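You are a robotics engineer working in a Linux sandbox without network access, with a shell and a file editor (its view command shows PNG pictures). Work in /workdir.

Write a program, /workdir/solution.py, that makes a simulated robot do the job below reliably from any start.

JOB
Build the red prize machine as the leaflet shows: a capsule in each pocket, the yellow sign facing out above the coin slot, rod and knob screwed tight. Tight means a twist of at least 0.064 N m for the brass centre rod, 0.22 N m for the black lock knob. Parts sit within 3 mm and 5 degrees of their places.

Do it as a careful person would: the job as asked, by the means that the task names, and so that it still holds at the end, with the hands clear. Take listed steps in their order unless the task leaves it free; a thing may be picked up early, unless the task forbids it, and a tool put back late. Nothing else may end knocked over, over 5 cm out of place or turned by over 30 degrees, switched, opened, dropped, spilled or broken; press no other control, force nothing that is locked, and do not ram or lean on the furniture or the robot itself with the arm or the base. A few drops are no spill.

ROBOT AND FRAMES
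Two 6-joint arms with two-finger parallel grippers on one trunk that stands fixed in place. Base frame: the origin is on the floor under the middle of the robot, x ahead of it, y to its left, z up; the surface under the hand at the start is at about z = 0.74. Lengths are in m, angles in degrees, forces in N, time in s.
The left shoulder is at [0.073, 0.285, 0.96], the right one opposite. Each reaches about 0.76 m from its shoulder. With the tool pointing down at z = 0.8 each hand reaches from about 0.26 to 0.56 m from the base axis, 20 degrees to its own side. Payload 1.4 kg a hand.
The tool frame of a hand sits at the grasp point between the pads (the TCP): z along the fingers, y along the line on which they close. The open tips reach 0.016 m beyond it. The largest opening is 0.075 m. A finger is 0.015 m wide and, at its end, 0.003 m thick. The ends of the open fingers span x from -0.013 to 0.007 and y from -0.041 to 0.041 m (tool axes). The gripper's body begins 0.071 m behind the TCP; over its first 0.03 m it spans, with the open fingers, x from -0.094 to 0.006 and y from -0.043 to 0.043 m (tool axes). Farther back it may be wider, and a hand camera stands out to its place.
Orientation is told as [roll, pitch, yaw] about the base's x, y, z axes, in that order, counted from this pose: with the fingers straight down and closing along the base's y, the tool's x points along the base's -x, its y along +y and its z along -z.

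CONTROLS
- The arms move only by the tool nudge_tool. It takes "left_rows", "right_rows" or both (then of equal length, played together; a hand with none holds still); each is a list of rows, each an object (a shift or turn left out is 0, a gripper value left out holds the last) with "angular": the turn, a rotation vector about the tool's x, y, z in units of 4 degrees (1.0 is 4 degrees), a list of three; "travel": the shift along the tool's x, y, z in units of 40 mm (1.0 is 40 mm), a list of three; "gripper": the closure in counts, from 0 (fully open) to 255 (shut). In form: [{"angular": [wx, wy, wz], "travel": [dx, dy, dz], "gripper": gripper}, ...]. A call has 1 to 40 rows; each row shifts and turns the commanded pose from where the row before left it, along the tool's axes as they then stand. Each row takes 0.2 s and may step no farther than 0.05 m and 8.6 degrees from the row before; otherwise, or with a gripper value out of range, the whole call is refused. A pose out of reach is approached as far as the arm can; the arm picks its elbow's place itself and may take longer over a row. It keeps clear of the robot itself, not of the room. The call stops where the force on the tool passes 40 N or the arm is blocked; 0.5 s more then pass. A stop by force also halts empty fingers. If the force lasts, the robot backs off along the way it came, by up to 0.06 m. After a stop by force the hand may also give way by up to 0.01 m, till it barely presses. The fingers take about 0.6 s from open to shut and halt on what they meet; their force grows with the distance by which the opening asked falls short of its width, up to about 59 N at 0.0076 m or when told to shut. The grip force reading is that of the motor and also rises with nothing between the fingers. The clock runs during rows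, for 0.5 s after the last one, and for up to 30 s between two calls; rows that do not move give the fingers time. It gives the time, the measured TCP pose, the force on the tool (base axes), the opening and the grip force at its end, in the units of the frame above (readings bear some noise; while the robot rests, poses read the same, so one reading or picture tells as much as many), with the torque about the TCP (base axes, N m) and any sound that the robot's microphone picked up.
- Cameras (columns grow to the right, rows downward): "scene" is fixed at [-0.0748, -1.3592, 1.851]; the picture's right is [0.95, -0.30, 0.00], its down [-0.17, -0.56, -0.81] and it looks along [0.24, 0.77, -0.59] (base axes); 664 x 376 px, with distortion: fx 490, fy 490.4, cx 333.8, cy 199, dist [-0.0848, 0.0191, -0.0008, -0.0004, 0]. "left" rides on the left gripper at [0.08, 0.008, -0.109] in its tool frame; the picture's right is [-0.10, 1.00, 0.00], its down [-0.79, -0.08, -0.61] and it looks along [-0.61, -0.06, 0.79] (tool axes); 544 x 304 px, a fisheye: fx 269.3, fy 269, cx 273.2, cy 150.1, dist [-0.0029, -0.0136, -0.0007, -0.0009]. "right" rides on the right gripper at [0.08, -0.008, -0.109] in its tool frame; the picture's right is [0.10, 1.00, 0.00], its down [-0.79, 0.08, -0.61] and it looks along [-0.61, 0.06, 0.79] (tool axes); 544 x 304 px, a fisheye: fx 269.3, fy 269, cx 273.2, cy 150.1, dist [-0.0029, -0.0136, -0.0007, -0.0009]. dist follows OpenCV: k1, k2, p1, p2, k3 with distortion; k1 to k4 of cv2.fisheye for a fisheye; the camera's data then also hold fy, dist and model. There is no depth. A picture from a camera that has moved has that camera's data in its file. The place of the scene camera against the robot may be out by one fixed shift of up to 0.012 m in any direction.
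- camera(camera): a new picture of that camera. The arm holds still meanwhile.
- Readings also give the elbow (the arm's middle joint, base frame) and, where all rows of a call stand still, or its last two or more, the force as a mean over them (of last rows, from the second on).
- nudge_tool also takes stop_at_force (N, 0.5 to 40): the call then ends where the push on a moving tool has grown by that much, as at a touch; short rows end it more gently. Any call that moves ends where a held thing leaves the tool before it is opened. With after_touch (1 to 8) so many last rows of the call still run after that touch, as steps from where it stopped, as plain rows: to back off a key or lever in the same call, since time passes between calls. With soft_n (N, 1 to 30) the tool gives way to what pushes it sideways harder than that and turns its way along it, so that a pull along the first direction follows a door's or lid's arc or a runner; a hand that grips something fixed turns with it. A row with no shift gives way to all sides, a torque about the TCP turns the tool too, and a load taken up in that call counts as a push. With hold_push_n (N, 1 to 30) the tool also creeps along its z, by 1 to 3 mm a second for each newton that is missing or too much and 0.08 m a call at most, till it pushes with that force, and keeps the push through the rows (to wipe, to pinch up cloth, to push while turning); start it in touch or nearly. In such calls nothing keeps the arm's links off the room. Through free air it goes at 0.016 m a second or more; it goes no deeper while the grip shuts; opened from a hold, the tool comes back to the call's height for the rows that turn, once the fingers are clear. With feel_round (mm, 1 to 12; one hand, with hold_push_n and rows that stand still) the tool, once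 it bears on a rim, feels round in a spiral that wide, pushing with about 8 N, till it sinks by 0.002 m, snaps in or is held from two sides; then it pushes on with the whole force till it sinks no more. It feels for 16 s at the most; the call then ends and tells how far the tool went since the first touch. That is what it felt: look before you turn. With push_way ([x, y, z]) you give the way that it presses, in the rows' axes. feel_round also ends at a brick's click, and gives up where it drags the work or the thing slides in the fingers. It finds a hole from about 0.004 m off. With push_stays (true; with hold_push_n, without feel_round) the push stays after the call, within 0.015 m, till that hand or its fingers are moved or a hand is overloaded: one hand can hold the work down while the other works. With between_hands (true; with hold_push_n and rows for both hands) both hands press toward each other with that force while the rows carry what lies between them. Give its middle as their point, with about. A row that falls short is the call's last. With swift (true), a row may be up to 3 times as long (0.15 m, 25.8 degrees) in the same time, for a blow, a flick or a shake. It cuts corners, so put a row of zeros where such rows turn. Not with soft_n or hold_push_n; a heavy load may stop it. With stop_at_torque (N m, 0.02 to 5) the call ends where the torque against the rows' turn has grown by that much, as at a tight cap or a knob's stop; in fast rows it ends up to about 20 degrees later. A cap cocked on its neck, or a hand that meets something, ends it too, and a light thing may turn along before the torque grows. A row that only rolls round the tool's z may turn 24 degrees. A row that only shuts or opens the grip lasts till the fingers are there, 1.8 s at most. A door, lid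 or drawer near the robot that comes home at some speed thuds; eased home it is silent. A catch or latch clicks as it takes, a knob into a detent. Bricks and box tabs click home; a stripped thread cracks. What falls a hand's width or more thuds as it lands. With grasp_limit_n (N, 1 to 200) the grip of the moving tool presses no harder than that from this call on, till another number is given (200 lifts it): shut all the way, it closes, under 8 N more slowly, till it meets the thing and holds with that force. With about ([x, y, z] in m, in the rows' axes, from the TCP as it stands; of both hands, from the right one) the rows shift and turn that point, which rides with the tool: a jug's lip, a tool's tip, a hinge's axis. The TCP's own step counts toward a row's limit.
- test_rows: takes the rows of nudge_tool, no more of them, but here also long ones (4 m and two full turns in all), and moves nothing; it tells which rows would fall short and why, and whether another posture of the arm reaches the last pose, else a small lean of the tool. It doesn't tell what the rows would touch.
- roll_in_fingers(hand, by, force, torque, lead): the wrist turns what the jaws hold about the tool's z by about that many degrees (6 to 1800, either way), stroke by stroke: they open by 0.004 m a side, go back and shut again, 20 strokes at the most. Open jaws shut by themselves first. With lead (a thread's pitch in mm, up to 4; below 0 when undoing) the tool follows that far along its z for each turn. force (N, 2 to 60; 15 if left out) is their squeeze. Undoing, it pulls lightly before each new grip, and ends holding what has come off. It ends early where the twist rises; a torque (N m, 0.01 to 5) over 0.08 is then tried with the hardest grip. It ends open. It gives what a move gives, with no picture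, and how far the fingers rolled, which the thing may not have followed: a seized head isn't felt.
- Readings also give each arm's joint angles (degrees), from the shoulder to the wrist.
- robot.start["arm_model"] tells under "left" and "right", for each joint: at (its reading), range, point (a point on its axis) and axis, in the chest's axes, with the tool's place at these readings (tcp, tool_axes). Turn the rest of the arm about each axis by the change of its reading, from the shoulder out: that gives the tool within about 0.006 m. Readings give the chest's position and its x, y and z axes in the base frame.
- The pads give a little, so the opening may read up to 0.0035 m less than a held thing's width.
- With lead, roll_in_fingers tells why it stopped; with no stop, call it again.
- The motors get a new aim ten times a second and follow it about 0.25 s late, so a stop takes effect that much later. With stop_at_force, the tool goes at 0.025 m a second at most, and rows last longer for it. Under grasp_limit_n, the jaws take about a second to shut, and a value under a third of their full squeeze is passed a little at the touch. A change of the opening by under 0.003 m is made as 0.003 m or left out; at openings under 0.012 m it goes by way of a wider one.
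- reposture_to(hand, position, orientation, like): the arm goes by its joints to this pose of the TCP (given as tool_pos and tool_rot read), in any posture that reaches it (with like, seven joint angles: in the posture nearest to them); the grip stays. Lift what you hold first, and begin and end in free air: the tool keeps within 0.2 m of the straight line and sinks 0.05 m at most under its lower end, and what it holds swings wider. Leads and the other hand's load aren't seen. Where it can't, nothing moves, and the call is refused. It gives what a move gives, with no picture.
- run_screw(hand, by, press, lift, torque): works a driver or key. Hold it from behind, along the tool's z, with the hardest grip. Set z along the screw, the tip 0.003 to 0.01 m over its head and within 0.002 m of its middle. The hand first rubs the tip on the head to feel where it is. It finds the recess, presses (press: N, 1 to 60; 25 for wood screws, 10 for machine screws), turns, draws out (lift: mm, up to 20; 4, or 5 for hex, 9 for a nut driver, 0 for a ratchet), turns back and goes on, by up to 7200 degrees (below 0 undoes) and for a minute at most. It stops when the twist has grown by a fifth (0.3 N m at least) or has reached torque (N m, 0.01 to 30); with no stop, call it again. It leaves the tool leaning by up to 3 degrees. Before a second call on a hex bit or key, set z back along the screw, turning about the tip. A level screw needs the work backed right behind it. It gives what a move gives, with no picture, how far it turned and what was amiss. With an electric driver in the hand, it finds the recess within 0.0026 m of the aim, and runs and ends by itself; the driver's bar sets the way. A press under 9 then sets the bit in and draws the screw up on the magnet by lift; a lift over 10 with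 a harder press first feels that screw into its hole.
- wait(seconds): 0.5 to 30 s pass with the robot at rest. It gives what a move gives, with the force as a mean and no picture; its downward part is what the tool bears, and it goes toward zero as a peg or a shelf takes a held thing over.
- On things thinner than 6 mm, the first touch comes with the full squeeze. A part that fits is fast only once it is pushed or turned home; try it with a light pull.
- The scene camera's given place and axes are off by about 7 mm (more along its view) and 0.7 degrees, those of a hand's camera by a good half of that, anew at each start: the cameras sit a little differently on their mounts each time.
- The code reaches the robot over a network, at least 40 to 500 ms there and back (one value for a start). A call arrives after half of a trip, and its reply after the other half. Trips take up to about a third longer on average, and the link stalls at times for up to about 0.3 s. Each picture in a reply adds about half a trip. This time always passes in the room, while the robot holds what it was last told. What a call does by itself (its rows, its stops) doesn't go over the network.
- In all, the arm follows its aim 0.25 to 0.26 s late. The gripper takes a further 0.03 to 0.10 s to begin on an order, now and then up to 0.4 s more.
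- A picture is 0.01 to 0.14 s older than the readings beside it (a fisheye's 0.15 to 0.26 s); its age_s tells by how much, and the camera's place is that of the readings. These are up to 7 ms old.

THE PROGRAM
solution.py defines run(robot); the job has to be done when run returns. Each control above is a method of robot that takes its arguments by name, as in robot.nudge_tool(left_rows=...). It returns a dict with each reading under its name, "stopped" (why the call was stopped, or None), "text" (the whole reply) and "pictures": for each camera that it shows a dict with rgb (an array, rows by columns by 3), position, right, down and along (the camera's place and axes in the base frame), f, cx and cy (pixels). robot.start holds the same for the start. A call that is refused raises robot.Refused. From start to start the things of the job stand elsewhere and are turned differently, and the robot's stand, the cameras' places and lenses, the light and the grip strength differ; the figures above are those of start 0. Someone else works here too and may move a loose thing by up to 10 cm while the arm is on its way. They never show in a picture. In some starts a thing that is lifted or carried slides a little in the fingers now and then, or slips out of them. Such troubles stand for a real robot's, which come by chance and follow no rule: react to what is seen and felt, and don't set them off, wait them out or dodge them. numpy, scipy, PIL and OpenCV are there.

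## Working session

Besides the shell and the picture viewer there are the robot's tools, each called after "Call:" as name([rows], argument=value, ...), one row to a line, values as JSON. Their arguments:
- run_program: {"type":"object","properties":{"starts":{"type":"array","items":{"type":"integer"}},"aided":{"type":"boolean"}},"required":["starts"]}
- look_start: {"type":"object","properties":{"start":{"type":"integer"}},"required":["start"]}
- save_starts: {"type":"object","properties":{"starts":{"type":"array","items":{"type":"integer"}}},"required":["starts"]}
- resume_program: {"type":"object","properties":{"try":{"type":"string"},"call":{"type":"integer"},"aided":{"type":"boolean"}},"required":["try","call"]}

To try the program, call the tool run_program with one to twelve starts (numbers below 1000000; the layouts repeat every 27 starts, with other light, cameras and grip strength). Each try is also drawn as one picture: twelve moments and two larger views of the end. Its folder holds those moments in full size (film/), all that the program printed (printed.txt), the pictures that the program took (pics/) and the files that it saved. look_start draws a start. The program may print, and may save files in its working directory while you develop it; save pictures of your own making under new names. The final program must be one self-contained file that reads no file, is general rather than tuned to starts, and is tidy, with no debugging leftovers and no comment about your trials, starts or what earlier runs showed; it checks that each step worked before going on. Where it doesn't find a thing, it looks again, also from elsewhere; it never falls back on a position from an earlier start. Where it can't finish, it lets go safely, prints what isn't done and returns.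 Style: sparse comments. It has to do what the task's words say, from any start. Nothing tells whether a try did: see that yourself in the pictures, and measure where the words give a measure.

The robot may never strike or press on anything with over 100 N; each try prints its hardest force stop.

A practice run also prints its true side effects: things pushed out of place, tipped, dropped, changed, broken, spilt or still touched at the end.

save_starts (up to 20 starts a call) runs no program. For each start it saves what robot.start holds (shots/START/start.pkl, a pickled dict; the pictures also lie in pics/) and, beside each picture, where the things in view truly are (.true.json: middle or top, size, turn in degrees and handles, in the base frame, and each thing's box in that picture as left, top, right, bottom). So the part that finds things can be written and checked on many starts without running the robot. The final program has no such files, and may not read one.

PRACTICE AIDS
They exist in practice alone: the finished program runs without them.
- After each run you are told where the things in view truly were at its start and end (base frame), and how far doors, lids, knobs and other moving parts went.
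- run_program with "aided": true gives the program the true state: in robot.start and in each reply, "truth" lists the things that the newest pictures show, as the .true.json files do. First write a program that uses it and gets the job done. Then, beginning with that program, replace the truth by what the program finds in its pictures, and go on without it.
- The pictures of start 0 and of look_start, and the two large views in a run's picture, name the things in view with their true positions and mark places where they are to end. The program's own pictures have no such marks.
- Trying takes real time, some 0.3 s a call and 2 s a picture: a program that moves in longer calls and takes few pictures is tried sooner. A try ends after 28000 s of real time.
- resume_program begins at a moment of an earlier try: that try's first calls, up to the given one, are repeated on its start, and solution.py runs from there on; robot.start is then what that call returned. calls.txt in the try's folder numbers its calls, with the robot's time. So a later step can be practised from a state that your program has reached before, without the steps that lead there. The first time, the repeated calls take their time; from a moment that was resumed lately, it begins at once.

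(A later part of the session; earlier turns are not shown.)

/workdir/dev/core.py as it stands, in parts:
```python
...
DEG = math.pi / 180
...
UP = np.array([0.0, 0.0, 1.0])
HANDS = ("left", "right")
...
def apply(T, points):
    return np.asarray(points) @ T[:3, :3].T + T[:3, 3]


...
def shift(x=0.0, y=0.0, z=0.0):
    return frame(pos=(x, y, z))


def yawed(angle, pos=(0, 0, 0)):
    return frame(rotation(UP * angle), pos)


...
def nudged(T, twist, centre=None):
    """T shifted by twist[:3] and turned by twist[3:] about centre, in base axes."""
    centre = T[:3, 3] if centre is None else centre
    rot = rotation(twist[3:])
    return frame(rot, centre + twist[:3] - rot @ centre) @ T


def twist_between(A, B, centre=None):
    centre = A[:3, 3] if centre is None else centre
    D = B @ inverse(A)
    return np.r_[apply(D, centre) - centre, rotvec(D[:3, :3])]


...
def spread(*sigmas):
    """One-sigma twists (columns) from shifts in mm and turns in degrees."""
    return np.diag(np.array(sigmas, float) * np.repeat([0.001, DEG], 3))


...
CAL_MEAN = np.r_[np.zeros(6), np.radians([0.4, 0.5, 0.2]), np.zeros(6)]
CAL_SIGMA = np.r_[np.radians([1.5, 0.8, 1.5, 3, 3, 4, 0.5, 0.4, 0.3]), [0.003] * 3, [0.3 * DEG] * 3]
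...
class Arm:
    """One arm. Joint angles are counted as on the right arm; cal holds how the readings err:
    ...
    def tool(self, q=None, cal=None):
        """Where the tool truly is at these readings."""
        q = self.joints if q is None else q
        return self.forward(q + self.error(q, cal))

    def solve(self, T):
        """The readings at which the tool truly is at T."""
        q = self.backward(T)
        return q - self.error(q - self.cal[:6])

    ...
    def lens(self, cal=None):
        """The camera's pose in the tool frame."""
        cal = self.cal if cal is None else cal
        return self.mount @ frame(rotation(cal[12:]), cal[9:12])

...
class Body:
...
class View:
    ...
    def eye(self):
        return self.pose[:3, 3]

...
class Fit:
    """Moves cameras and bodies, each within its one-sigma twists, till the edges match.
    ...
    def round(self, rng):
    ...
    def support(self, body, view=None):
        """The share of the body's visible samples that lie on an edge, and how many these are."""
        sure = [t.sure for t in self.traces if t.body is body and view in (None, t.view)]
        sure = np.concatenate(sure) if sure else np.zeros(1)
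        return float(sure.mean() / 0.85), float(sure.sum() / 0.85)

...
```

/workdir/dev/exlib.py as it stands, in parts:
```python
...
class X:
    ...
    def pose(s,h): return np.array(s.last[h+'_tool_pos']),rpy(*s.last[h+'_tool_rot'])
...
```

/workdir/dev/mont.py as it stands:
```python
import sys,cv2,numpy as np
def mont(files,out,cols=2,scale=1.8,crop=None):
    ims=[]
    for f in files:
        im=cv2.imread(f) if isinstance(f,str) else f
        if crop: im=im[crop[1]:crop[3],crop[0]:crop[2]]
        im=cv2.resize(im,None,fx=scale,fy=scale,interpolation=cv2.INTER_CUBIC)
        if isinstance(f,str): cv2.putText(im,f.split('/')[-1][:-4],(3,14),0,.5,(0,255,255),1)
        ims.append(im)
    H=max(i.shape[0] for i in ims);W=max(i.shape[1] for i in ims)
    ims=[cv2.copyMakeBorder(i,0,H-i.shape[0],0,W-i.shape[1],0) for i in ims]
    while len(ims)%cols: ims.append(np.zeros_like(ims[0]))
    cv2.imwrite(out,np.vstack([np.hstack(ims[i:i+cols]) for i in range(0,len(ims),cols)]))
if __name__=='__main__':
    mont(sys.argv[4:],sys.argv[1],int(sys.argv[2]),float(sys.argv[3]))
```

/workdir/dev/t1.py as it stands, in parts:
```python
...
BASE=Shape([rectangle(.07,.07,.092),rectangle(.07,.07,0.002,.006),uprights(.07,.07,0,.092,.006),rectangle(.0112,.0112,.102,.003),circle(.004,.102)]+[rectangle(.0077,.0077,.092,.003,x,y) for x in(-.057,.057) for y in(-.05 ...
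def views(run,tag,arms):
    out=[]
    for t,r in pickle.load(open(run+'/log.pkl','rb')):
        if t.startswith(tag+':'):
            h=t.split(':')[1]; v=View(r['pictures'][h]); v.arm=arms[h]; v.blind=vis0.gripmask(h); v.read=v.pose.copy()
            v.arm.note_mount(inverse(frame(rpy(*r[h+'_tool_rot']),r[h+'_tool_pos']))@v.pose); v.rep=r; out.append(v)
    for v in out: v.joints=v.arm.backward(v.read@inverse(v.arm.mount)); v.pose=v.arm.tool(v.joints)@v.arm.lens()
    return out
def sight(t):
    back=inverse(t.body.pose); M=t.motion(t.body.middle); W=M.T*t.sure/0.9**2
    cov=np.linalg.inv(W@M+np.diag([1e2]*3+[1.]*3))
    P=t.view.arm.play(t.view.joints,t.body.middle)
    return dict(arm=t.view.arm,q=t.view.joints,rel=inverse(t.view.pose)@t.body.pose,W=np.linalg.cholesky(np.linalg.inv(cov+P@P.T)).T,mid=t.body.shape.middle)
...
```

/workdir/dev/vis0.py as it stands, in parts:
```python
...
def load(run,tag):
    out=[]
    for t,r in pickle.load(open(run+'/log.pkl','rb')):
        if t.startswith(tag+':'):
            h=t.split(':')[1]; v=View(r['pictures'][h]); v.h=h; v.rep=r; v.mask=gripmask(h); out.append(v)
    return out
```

```bash
cd /workdir/dev && export OPENBLAS_NUM_THREADS=1 && cat > t2.py <<'E'
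from t1 import *
import core
for s,(cx,cy,yaw) in {0:(0.36,-0.057,-20),7:(0.438,0.042,-172),14:(0.408,-0.048,-91)}.items():
    arms={h:Arm(h) for h in HANDS}; V=views(f'../runs/006_start{s}','cal',arms); C=pickle.load(open(f'cal{s}.pkl','rb'))
    b=Body('base',BASE,yawed(yaw*DEG,(cx,cy,.74))@shift(y=0.011)); T0=b.pose.copy(); S=[]
    for v in V:
        Fit([v],[b],{v:spread(5,5,5,3,3,3)}); Fit([v],[b],{v:spread(3,3,3,1,1,1)}); f=Fit([v],[b],{v:spread(3,3,3,1,1,1)})
        if f.support(b)[0]>0.7: S.append(sight(f.traces[0]))
    for h,a in arms.items():
      for name,mask in [('none',[0]*9),('foot',[1,1,1,0,0,0,0,0,0]),('foot+tilt',[1,1,1,1,1,0,0,0,0]),('links',[0,0,0,0,0,1,1,1,1]),('all',[1]*9)]:
        def res(x):
            core.UPPER_ARM=.264+x[20]; core.FOREARM=.245+x[21]; core.WRIST=.074+x[22]; core.SHOULDER=np.array([.02+x[23],.96])
            return np.array([s_['W']@twist_between(T0,nudged(a.tool(s_['q'],x[:15]),np.r_[x[15:20],0],a.foot+UP*.92)@a.lens(x[:15])@s_['rel'],apply(T0,s_['mid'])) for s_ in S if s_['arm'] is a])
        x0=np.r_[CAL_MEAN,np.zeros(9)]; x=x0.copy(); sg=np.r_[CAL_SIGMA,np.array([.01]*9)*mask+1e-6]
        for it in range(3):
            r=res(x).ravel(); J=np.array([(res(x+1e-6*u).ravel()-r)/1e-6 for u in np.eye(24)]).T
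            H=J.T@J+np.diag(sg**-2.); x-=np.linalg.solve(H,J.T@r+(x-x0)/sg**2)
        print(s,h,name,round((res(x)**2).sum(),1),x[:6]/DEG,x[9:12]*1e3,x[15:18]*1e3,x[18:20]/DEG,x[20:]*1e3); res(x0)
E
time python3 t2.py
```

```text
0 left none 189.4 [-1.61 -0.36  0.44 -1.53 -2.82  0.31] [ 1.68  2.55 -5.47] [-0. -0. -0.] [ 0. -0.] [-0. -0.  0. -0.]
0 left foot 129.1 [-1.07  0.28 -0.21 -1.48 -2.74  0.81] [ 2.06  2.11 -4.82] [-5.08 -0.45  0.84] [ 0. -0.] [ 0.  0. -0.  0.]
0 left foot+tilt 124.3 [-1.1   0.45 -0.12 -1.5  -2.6   0.73] [ 2.15  1.99 -4.79] [-4.29 -0.33  0.85] [-0.05 -0.31] [ 0.  0. -0.  0.]
0 left links 170.0 [-1.61  0.21 -0.42 -1.25 -2.81  0.32] [ 1.83  3.46 -5.99] [-0. -0.  0.] [ 0. -0.] [ 1.06  2.51  2.51 -5.92]
0 left all 114.5 [-1.07  0.55 -0.26 -1.43 -2.64  0.79] [ 2.18 -0.41 -1.98] [-7.25  2.3   0.63] [-0.08 -0.24] [ 0.82  2.45 -3.74  0.98]
0 right none 635.3 [ 0.47 -2.25  2.89 -3.77 -2.32 -3.4 ] [ 0.52  0.72 -1.76] [-0.  0. -0.] [-0. -0.] [-0. -0.  0. -0.]
0 right foot 96.5 [-1.13  0.   -0.01 -3.06 -2.55 -4.9 ] [-0.02 -2.01  2.53] [-15.84   0.94   1.72] [-0. -0.] [-0.  0. -0.  0.]
0 right foot+tilt 45.3 [-0.98 -0.16 -0.02 -2.95 -3.02 -4.62] [-0.36 -1.53  1.69] [-13.85  -0.83   0.22] [-0.57 -0.33] [-0. -0. -0. -0.]
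0 right links 395.0 [ 0.49 -0.51 -0.01 -2.68 -2.33 -3.38] [ 0.39  4.17 -4.78] [-0.  0. -0.] [-0. -0.] [  1.58   0.89  11.2  -11.41]
0 right all 45.0 [-0.98 -0.07 -0.13 -2.92 -3.03 -4.62] [-0.37 -1.04  1.09] [-13.15  -0.34  -0.24] [-0.57 -0.34] [-0.7   0.34 -0.41 -1.16]
7 left none 201.2 [ 0.15  1.63 -2.77  3.56 -0.72  3.64] [ 4.28 -3.11  0.02] [ 0. -0.  0.] [0. 0.] [ 0.  0. -0.  0.]
7 left foot 81.5 [-0.11  0.3  -0.03  2.26 -0.83  3.36] [ 4.24 -1.65 -3.33] [ 7.34 -2.82  2.7 ] [ 0. -0.] [ 0.  0. -0. -0.]
7 left foot+tilt 60.8 [-0.2   0.04 -0.04  2.34 -0.5   3.18] [ 4.34 -1.3  -3.89] [ 8.64 -1.41  1.85] [ 0.48 -0.05] [ 0.  0. -0. -0.]
7 left links 98.4 [ 0.07  0.56 -0.66  2.68 -0.81  3.54] [ 4.49 -5.81  1.76] [0. 0. 0.] [ 0. -0.] [ 0.25  4.5  -8.36  2.36]
7 left all 58.5 [-0.22  0.24 -0.21  2.4  -0.52  3.17] [ 4.38 -1.71 -3.42] [ 8.36 -1.19  1.56] [ 0.45 -0.07] [ 0.67  2.09 -0.81 -2.39]
7 right none 247.4 [ 0.05  0.91 -1.49  2.69  3.05  4.99] [-0.34  1.97 -1.94] [ 0. -0.  0.] [0. 0.] [ 0.  0. -0.  0.]
7 right foot 109.8 [ 0.8   0.1  -0.63  2.59  3.19  5.68] [-0.14  2.65 -3.19] [ 6.64 -1.68 -1.36] [-0. -0.] [ 0.  0. -0. -0.]
7 right foot+tilt 84.9 [ 0.86 -0.32 -0.68  2.59  2.92  5.84] [-0.32  3.04 -3.81] [ 7.11 -3.2  -1.52] [-0.66  0.19] [ 0.  0. -0. -0.]
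7 right links 193.5 [ 0.06  0.52 -0.65  2.36  3.05  4.99] [-0.31  0.02 -0.71] [ 0. -0. -0.] [0. 0.] [-0.99  2.01 -5.79  1.74]
7 right all 81.5 [ 0.84 -0.05 -0.97  2.72  2.91  5.82] [-0.37  1.77 -2.29] [ 5.41 -4.61 -1.99] [-0.66  0.18] [ 1.07  1.98 -1.81 -0.98]
14 left none 140.5 [ 0.32  0.59 -0.57  1.34 -0.97 -0.67] [ 0.13  2.73 -2.98] [0. 0. 0.] [-0.  0.] [ 0.  0. -0.  0.]
14 left foot 87.3 [-0.15 -0.14 -0.05  1.49 -1.04 -1.09] [-0.02  4.02 -4.43] [ 4.99  0.16 -2.82] [-0. -0.] [ 0.  0. -0.  0.]
14 left foot+tilt 86.4 [-0.15  0.1   0.04  1.45 -1.01 -1.1 ] [ 0.    3.83 -4.14] [ 5.38 -0.05 -2.61] [-0.2  -0.26] [ 0.  0. -0.  0.]
14 left links 102.7 [ 0.31 -0.22  0.34  1.22 -0.99 -0.68] [ 0.13  1.49 -2.14] [ 0.  0. -0.] [-0.  0.] [ 0.15  2.77 -2.41  1.29]
14 left all 78.2 [-0.13  0.03  0.15  1.4  -1.06 -1.06] [ 0.07  1.11 -0.95] [ 1.36  3.19 -0.93] [-0.22 -0.19] [ 1.34  3.03 -2.17  1.47]
14 right none 927.4 [-1.7   2.67 -3.89  5.69 -0.67 -3.96] [-1.9  -2.55  7.67] [ 0. -0.  0.] [0. 0.] [ 0.  0. -0.  0.]
14 right foot 119.0 [-0.14  0.12 -0.47  4.87 -0.58 -2.55] [-1.97 -0.16  1.4 ] [17.46 -0.76 -2.75] [-0. -0.] [ 0.  0. -0. -0.]
14 right foot+tilt 85.5 [-0.02 -0.31 -0.51  4.87 -0.94 -2.36] [-2.21  0.33  0.5 ] [18.12 -2.8  -3.35] [-0.7   0.19] [ 0.  0. -0. -0.]
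14 right links 423.3 [-1.68  0.32  0.07  4.27 -0.61 -4.01] [-2.26 -7.83 11.07] [ 0. -0. -0.] [0. 0.] [ -1.8    3.29 -15.03  10.67]
14 right all 80.8 [-0.04 -0.   -0.73  4.9  -0.93 -2.39] [-2.24 -0.33  1.33] [17.35 -3.15 -4.75] [-0.67  0.17] [-0.25  1.65 -3.34 -1.46]
real	0m29.330s
user	0m24.484s
sys	0m0.809s
```

```bash
cd /workdir; ls -la . src dev runs; wc -l src/*.py; cat src/a_head.py src/b_kin.py
```

```text
.:
total 60
drwxr-xr-x  8 agent agent  4096 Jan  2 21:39 .
drwxr-xr-x 22 root  root   4096 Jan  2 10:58 ..
drwxr-xr-x  2 agent agent  4096 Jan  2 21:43 dev
drwxr-xr-x  2 agent agent  4096 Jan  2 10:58 pics
drwxr-xr-x  8 agent agent  4096 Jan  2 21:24 runs
drwxr-xr-x 32 agent agent  4096 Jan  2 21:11 shots
-rw-r--r--  1 agent agent 22343 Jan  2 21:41 solution.py
drwxr-xr-x  2 agent agent  4096 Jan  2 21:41 src
drwxr-xr-x  3 agent agent  4096 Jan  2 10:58 start0
-rw-r--r--  1 agent agent   314 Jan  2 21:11 tools_show.py

dev:
total 448
drwxr-xr-x 2 agent agent   4096 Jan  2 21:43 .
drwxr-xr-x 8 agent agent   4096 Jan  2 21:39 ..
-rw-r--r-- 1 agent agent    316 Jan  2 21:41 build.py
-rw-r--r-- 1 agent agent 321812 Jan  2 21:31 cal.pkl
-rw-r--r-- 1 agent agent    437 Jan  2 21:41 cal0.pkl
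-rw-r--r-- 1 agent agent    437 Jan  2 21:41 cal14.pkl
-rw-r--r-- 1 agent agent    437 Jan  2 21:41 cal7.pkl
-rw-r--r-- 1 agent agent  22343 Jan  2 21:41 core.py
-rw-r--r-- 1 agent agent    506 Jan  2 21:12 e1.py
-rw-r--r-- 1 agent agent   1907 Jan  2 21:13 e2.py
-rw-r--r-- 1 agent agent   2813 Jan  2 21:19 e3.py
-rw-r--r-- 1 agent agent   1670 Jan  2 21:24 e4.py
-rw-r--r-- 1 agent agent   6505 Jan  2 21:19 exlib.py
-rw-r--r-- 1 agent agent   5065 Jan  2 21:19 k.txt
-rw-r--r-- 1 agent agent   2656 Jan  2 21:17 kin0.py
-rw-r--r-- 1 agent agent    725 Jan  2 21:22 lm.py
-rw-r--r-- 1 agent agent   1074 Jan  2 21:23 m1.py
-rw-r--r-- 1 agent agent   2147 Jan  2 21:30 m2.py
-rw-r--r-- 1 agent agent   1873 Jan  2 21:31 m3.py
-rw-r--r-- 1 agent agent   1924 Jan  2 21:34 m4.py
-rw-r--r-- 1 agent agent   1472 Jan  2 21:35 m5.py
-rw-r--r-- 1 agent agent    557 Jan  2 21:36 m6.py
-rw-r--r-- 1 agent agent    800 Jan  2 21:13 mont.py
-rw-r--r-- 1 agent agent   3252 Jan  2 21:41 t1.py
-rw-r--r-- 1 agent agent   1478 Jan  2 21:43 t2.py
-rw-r--r-- 1 agent agent   5843 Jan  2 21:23 vis0.py

runs:
total 32
drwxr-xr-x 8 agent agent 4096 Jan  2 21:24 .
drwxr-xr-x 8 agent agent 4096 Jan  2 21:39 ..
drwxr-xr-x 4 agent agent 4096 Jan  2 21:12 003_start0
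drwxr-xr-x 4 agent agent 4096 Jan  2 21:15 004_start0
drwxr-xr-x 4 agent agent 4096 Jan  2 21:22 005_start0
drwxr-xr-x 4 agent agent 4096 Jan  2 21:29 006_start0
drwxr-xr-x 4 agent agent 4096 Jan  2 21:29 006_start14
drwxr-xr-x 4 agent agent 4096 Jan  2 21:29 006_start7

src:
total 36
drwxr-xr-x 2 agent agent  4096 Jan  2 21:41 .
drwxr-xr-x 8 agent agent  4096 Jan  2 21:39 ..
-rw-r--r-- 1 agent agent  2365 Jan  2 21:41 a_head.py
-rw-r--r-- 1 agent agent  5291 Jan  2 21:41 b_kin.py
-rw-r--r-- 1 agent agent 14687 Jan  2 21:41 c_vis.py
  102 src/a_head.py
  114 src/b_kin.py
  320 src/c_vis.py
  536 total
"""Builds the prize machine: wheel, capsules, rod, posts, panes, lid, knob.

Each arm is calibrated from pictures of the base. Parts are found and followed by fitting
their edges in the hand cameras' pictures, on the table, in the fingers and on the machine.
"""
import itertools
import math
import os

os.environ.setdefault("OPENBLAS_NUM_THREADS", "1")

import cv2
import numpy as np
from scipy.spatial.transform import Rotation

DEG = math.pi / 180
TABLE = 0.74
UP = np.array([0.0, 0.0, 1.0])
HANDS = ("left", "right")


class Trouble(Exception):
    """A step did not work."""


# ---------------------------------------------------------------- poses

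def frame(rot=None, pos=(0, 0, 0)):
    T = np.eye(4)
    if rot is not None:
        T[:3, :3] = rot
    T[:3, 3] = pos
    return T


def inverse(T):
    return frame(T[:3, :3].T, -T[:3, :3].T @ T[:3, 3])


def apply(T, points):
    return np.asarray(points) @ T[:3, :3].T + T[:3, 3]


def rotation(vector):
    return cv2.Rodrigues(np.array(vector, float))[0]


def rotvec(rot):
    return Rotation.from_matrix(rot).as_rotvec()


def shift(x=0.0, y=0.0, z=0.0):
    return frame(pos=(x, y, z))


def yawed(angle, pos=(0, 0, 0)):
    return frame(rotation(UP * angle), pos)


def pitched(angle):
    return frame(rotation([0, angle, 0]))


def nudged(T, twist, centre=None):
    """T shifted by twist[:3] and turned by twist[3:] about centre, in base axes."""
    centre = T[:3, 3] if centre is None else centre
    rot = rotation(twist[3:])
    return frame(rot, centre + twist[:3] - rot @ centre) @ T


def twist_between(A, B, centre=None):
    centre = A[:3, 3] if centre is None else centre
    D = B @ inverse(A)
    return np.r_[apply(D, centre) - centre, rotvec(D[:3, :3])]


def heading(T):
    return math.atan2(T[1, 0] - T[0, 1], T[0, 0] + T[1, 1])


def lean(T):
    return math.acos(min(1.0, max(-1.0, T[2, 2])))


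def wrap(angle, period=2 * math.pi):
    return (angle + period / 2) % period - period / 2


def unit(v):
    return v / (np.linalg.norm(v, axis=-1, keepdims=True) + 1e-12)


def skew(v):
    return np.array([[0, -v[2], v[1]], [v[2], 0, -v[0]], [-v[1], v[0], 0]])


def spread(*sigmas):
    """One-sigma twists (columns) from shifts in mm and turns in degrees."""
    return np.diag(np.array(sigmas, float) * np.repeat([0.001, DEG], 3))


DOWN = frame(np.diag([-1.0, 1.0, -1.0]))


# ---------------------------------------------------------------- kinematics

UPPER_ARM, FOREARM, FOREARM_RISE, WRIST = 0.264, 0.245, 0.06, 0.074
SHOULDER = np.array([0.02, 0.96])
TCP_FROM_WRIST = np.array([0.044, 0.0, 0.1663])
JOINT_RANGE = np.radians([[-148, 173], [-88, 118], [2, 175], [-88, 88], [2, 178], [-118, 118]])
CAL_MEAN = np.r_[np.zeros(6), np.radians([0.4, 0.5, 0.2]), np.zeros(6)]
CAL_SIGMA = np.r_[np.radians([1.5, 0.8, 1.5, 3, 3, 4, 0.5, 0.4, 0.3]), [0.003] * 3, [0.3 * DEG] * 3]


def about(axis, angles):
    i, j = (axis + 1) % 3, (axis + 2) % 3
    rot = np.zeros(np.shape(angles) + (3, 3))
    rot[..., axis, axis] = 1
    rot[..., i, i] = rot[..., j, j] = np.cos(angles)
    rot[..., j, i] = np.sin(angles)
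    rot[..., i, j] = -np.sin(angles)
    return rot


class Arm:
    """One arm. Joint angles are counted as on the right arm; cal holds how the readings err:
    six joint offsets, three sags, and the camera's shift and turn on its mount."""

    def __init__(self, name):
        self.name = name
        self.side = 1 if name == "left" else -1
        self.foot = np.array([0.06, 0.3 * self.side, 0.0])
        self.range = JOINT_RANGE.copy()
        if self.side > 0:
            self.range[0] = -self.range[0, ::-1]
        self.cal = CAL_MEAN.copy()
        self.mounts = []
        self.joints = self.aim = self.mount = self.held = self.grasp = None
        self.opening = 0.075

    def chain(self, q):
        """The tool's pose, and the places of shoulder, elbow and both wrist joints."""
        swing = about(2, q[..., 0])
        out, pitch = swing[..., 0], q[..., 1] + q[..., 2]
        shoulder = self.foot + out * SHOULDER[0] + UP * SHOULDER[1]
        elbow = shoulder + (swing @ about(1, q[..., 1]))[..., 2] * UPPER_ARM
        bend = elbow + swing @ about(1, pitch - math.pi / 2) @ [FOREARM, 0, FOREARM_RISE]
        rot = swing @ about(1, pitch + q[..., 3] - math.pi)
        wrist = bend - rot[..., 2] * WRIST
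        T = np.zeros(q.shape[:-1] + (4, 4))
        T[..., :3, :3] = rot @ about(0, math.pi / 2 - q[..., 4]) @ about(2, -q[..., 5]) @ DOWN[:3, :3]
        T[..., :3, 3] = wrist + T[..., :3, :3] @ TCP_FROM_WRIST
        T[..., 3, 3] = 1
        return T, np.stack([shoulder, elbow, bend, wrist], -2)

    def forward(self, q):
        return self.chain(q)[0]

    def backward(self, T):
        """Joint angles for poses; NaN where the arm is too short."""
        wrist = T[..., :3, 3] - T[..., :3, :3] @ TCP_FROM_WRIST - self.foot
        swing = np.arctan2(wrist[..., 1], wrist[..., 0])
        rot = about(2, -swing) @ T[..., :3, :3] @ DOWN[:3, :3]
        sway = np.arcsin(np.clip(rot[..., 1, 2], -1, 1))
        pitch = np.arctan2(rot[..., 0, 2], rot[..., 2, 2])
        roll = np.arctan2(-rot[..., 1, 0], rot[..., 1, 1])
        r = np.hypot(wrist[..., 0], wrist[..., 1]) + WRIST * np.sin(pitch) - SHOULDER[0]
        z = wrist[..., 2] + WRIST * np.cos(pitch) - SHOULDER[1]
        fore, span = math.hypot(FOREARM, FOREARM_RISE), np.hypot(r, z)
        with np.errstate(invalid="ignore"):
            fold = np.arccos((span ** 2 - UPPER_ARM ** 2 - fore ** 2) / (2 * UPPER_ARM * fore))
        lift = np.arctan2(r, z) - np.arctan2(fore * np.sin(fold), UPPER_ARM + fore * np.cos(fold))
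        elbow = fold + math.atan2(FOREARM_RISE, FOREARM)
        bend = wrap(pitch + math.pi - lift - elbow)
        return np.stack([swing, lift, elbow, bend, math.pi / 2 + sway, roll], -1)

    def error(self, q, cal=None):
        cal = self.cal if cal is None else cal
        pitch = q[..., 1] + q[..., 2] + q[..., 3] - math.pi
        error = np.zeros(q.shape) + cal[:6]
        error[..., 1] += cal[6] * np.sin(q[..., 1])
        error[..., 3] -= cal[7] * np.sin(pitch)
        error[..., 4] += cal[8] * np.cos(q[..., 4])
        return error

    def tool(self, q=None, cal=None):
        """Where the tool truly is at these readings."""
        q = self.joints if q is None else q
        return self.forward(q + self.error(q, cal))

    def solve(self, T):
        """The readings at which the tool truly is at T."""
        q = self.backward(T)
        return q - self.error(q - self.cal[:6])

    def margin(self, q):
        """Degrees to the nearest joint stop or to the stretched elbow; negative out of reach."""
        low = np.maximum(self.range[:, 0], [-9, -9, 24 * DEG, -9, -9, -9])
        return np.nan_to_num(np.minimum(q - low, self.range[:, 1] - q).min(-1) / DEG, nan=-90.0)

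    def lens(self, cal=None):
        """The camera's pose in the tool frame."""
        cal = self.cal if cal is None else cal
        return self.mount @ frame(rotation(cal[12:]), cal[9:12])

    def note_mount(self, mount):
        self.mounts.append(twist_between(self.mount, mount) if self.mounts else np.zeros(6))
        step = self.mounts[-1] / len(self.mounts)
        self.mount = mount if self.mount is None else nudged(self.mount, step)

    def play(self, q, centre):
        """One-sigma twists about centre by which the hand may lie off its calibrated pose."""
        T = self.tool(q)
        turns = [twist_between(T, self.tool(q + step), centre)
                 for step in np.diag(np.radians([0.1, 0.08, 0.1, 0.25, 0.25, 0.3]))]
        return np.hstack([np.array(turns).T, spread(0.4, 0.4, 0.4, 0.05, 0.05, 0.05)])
```

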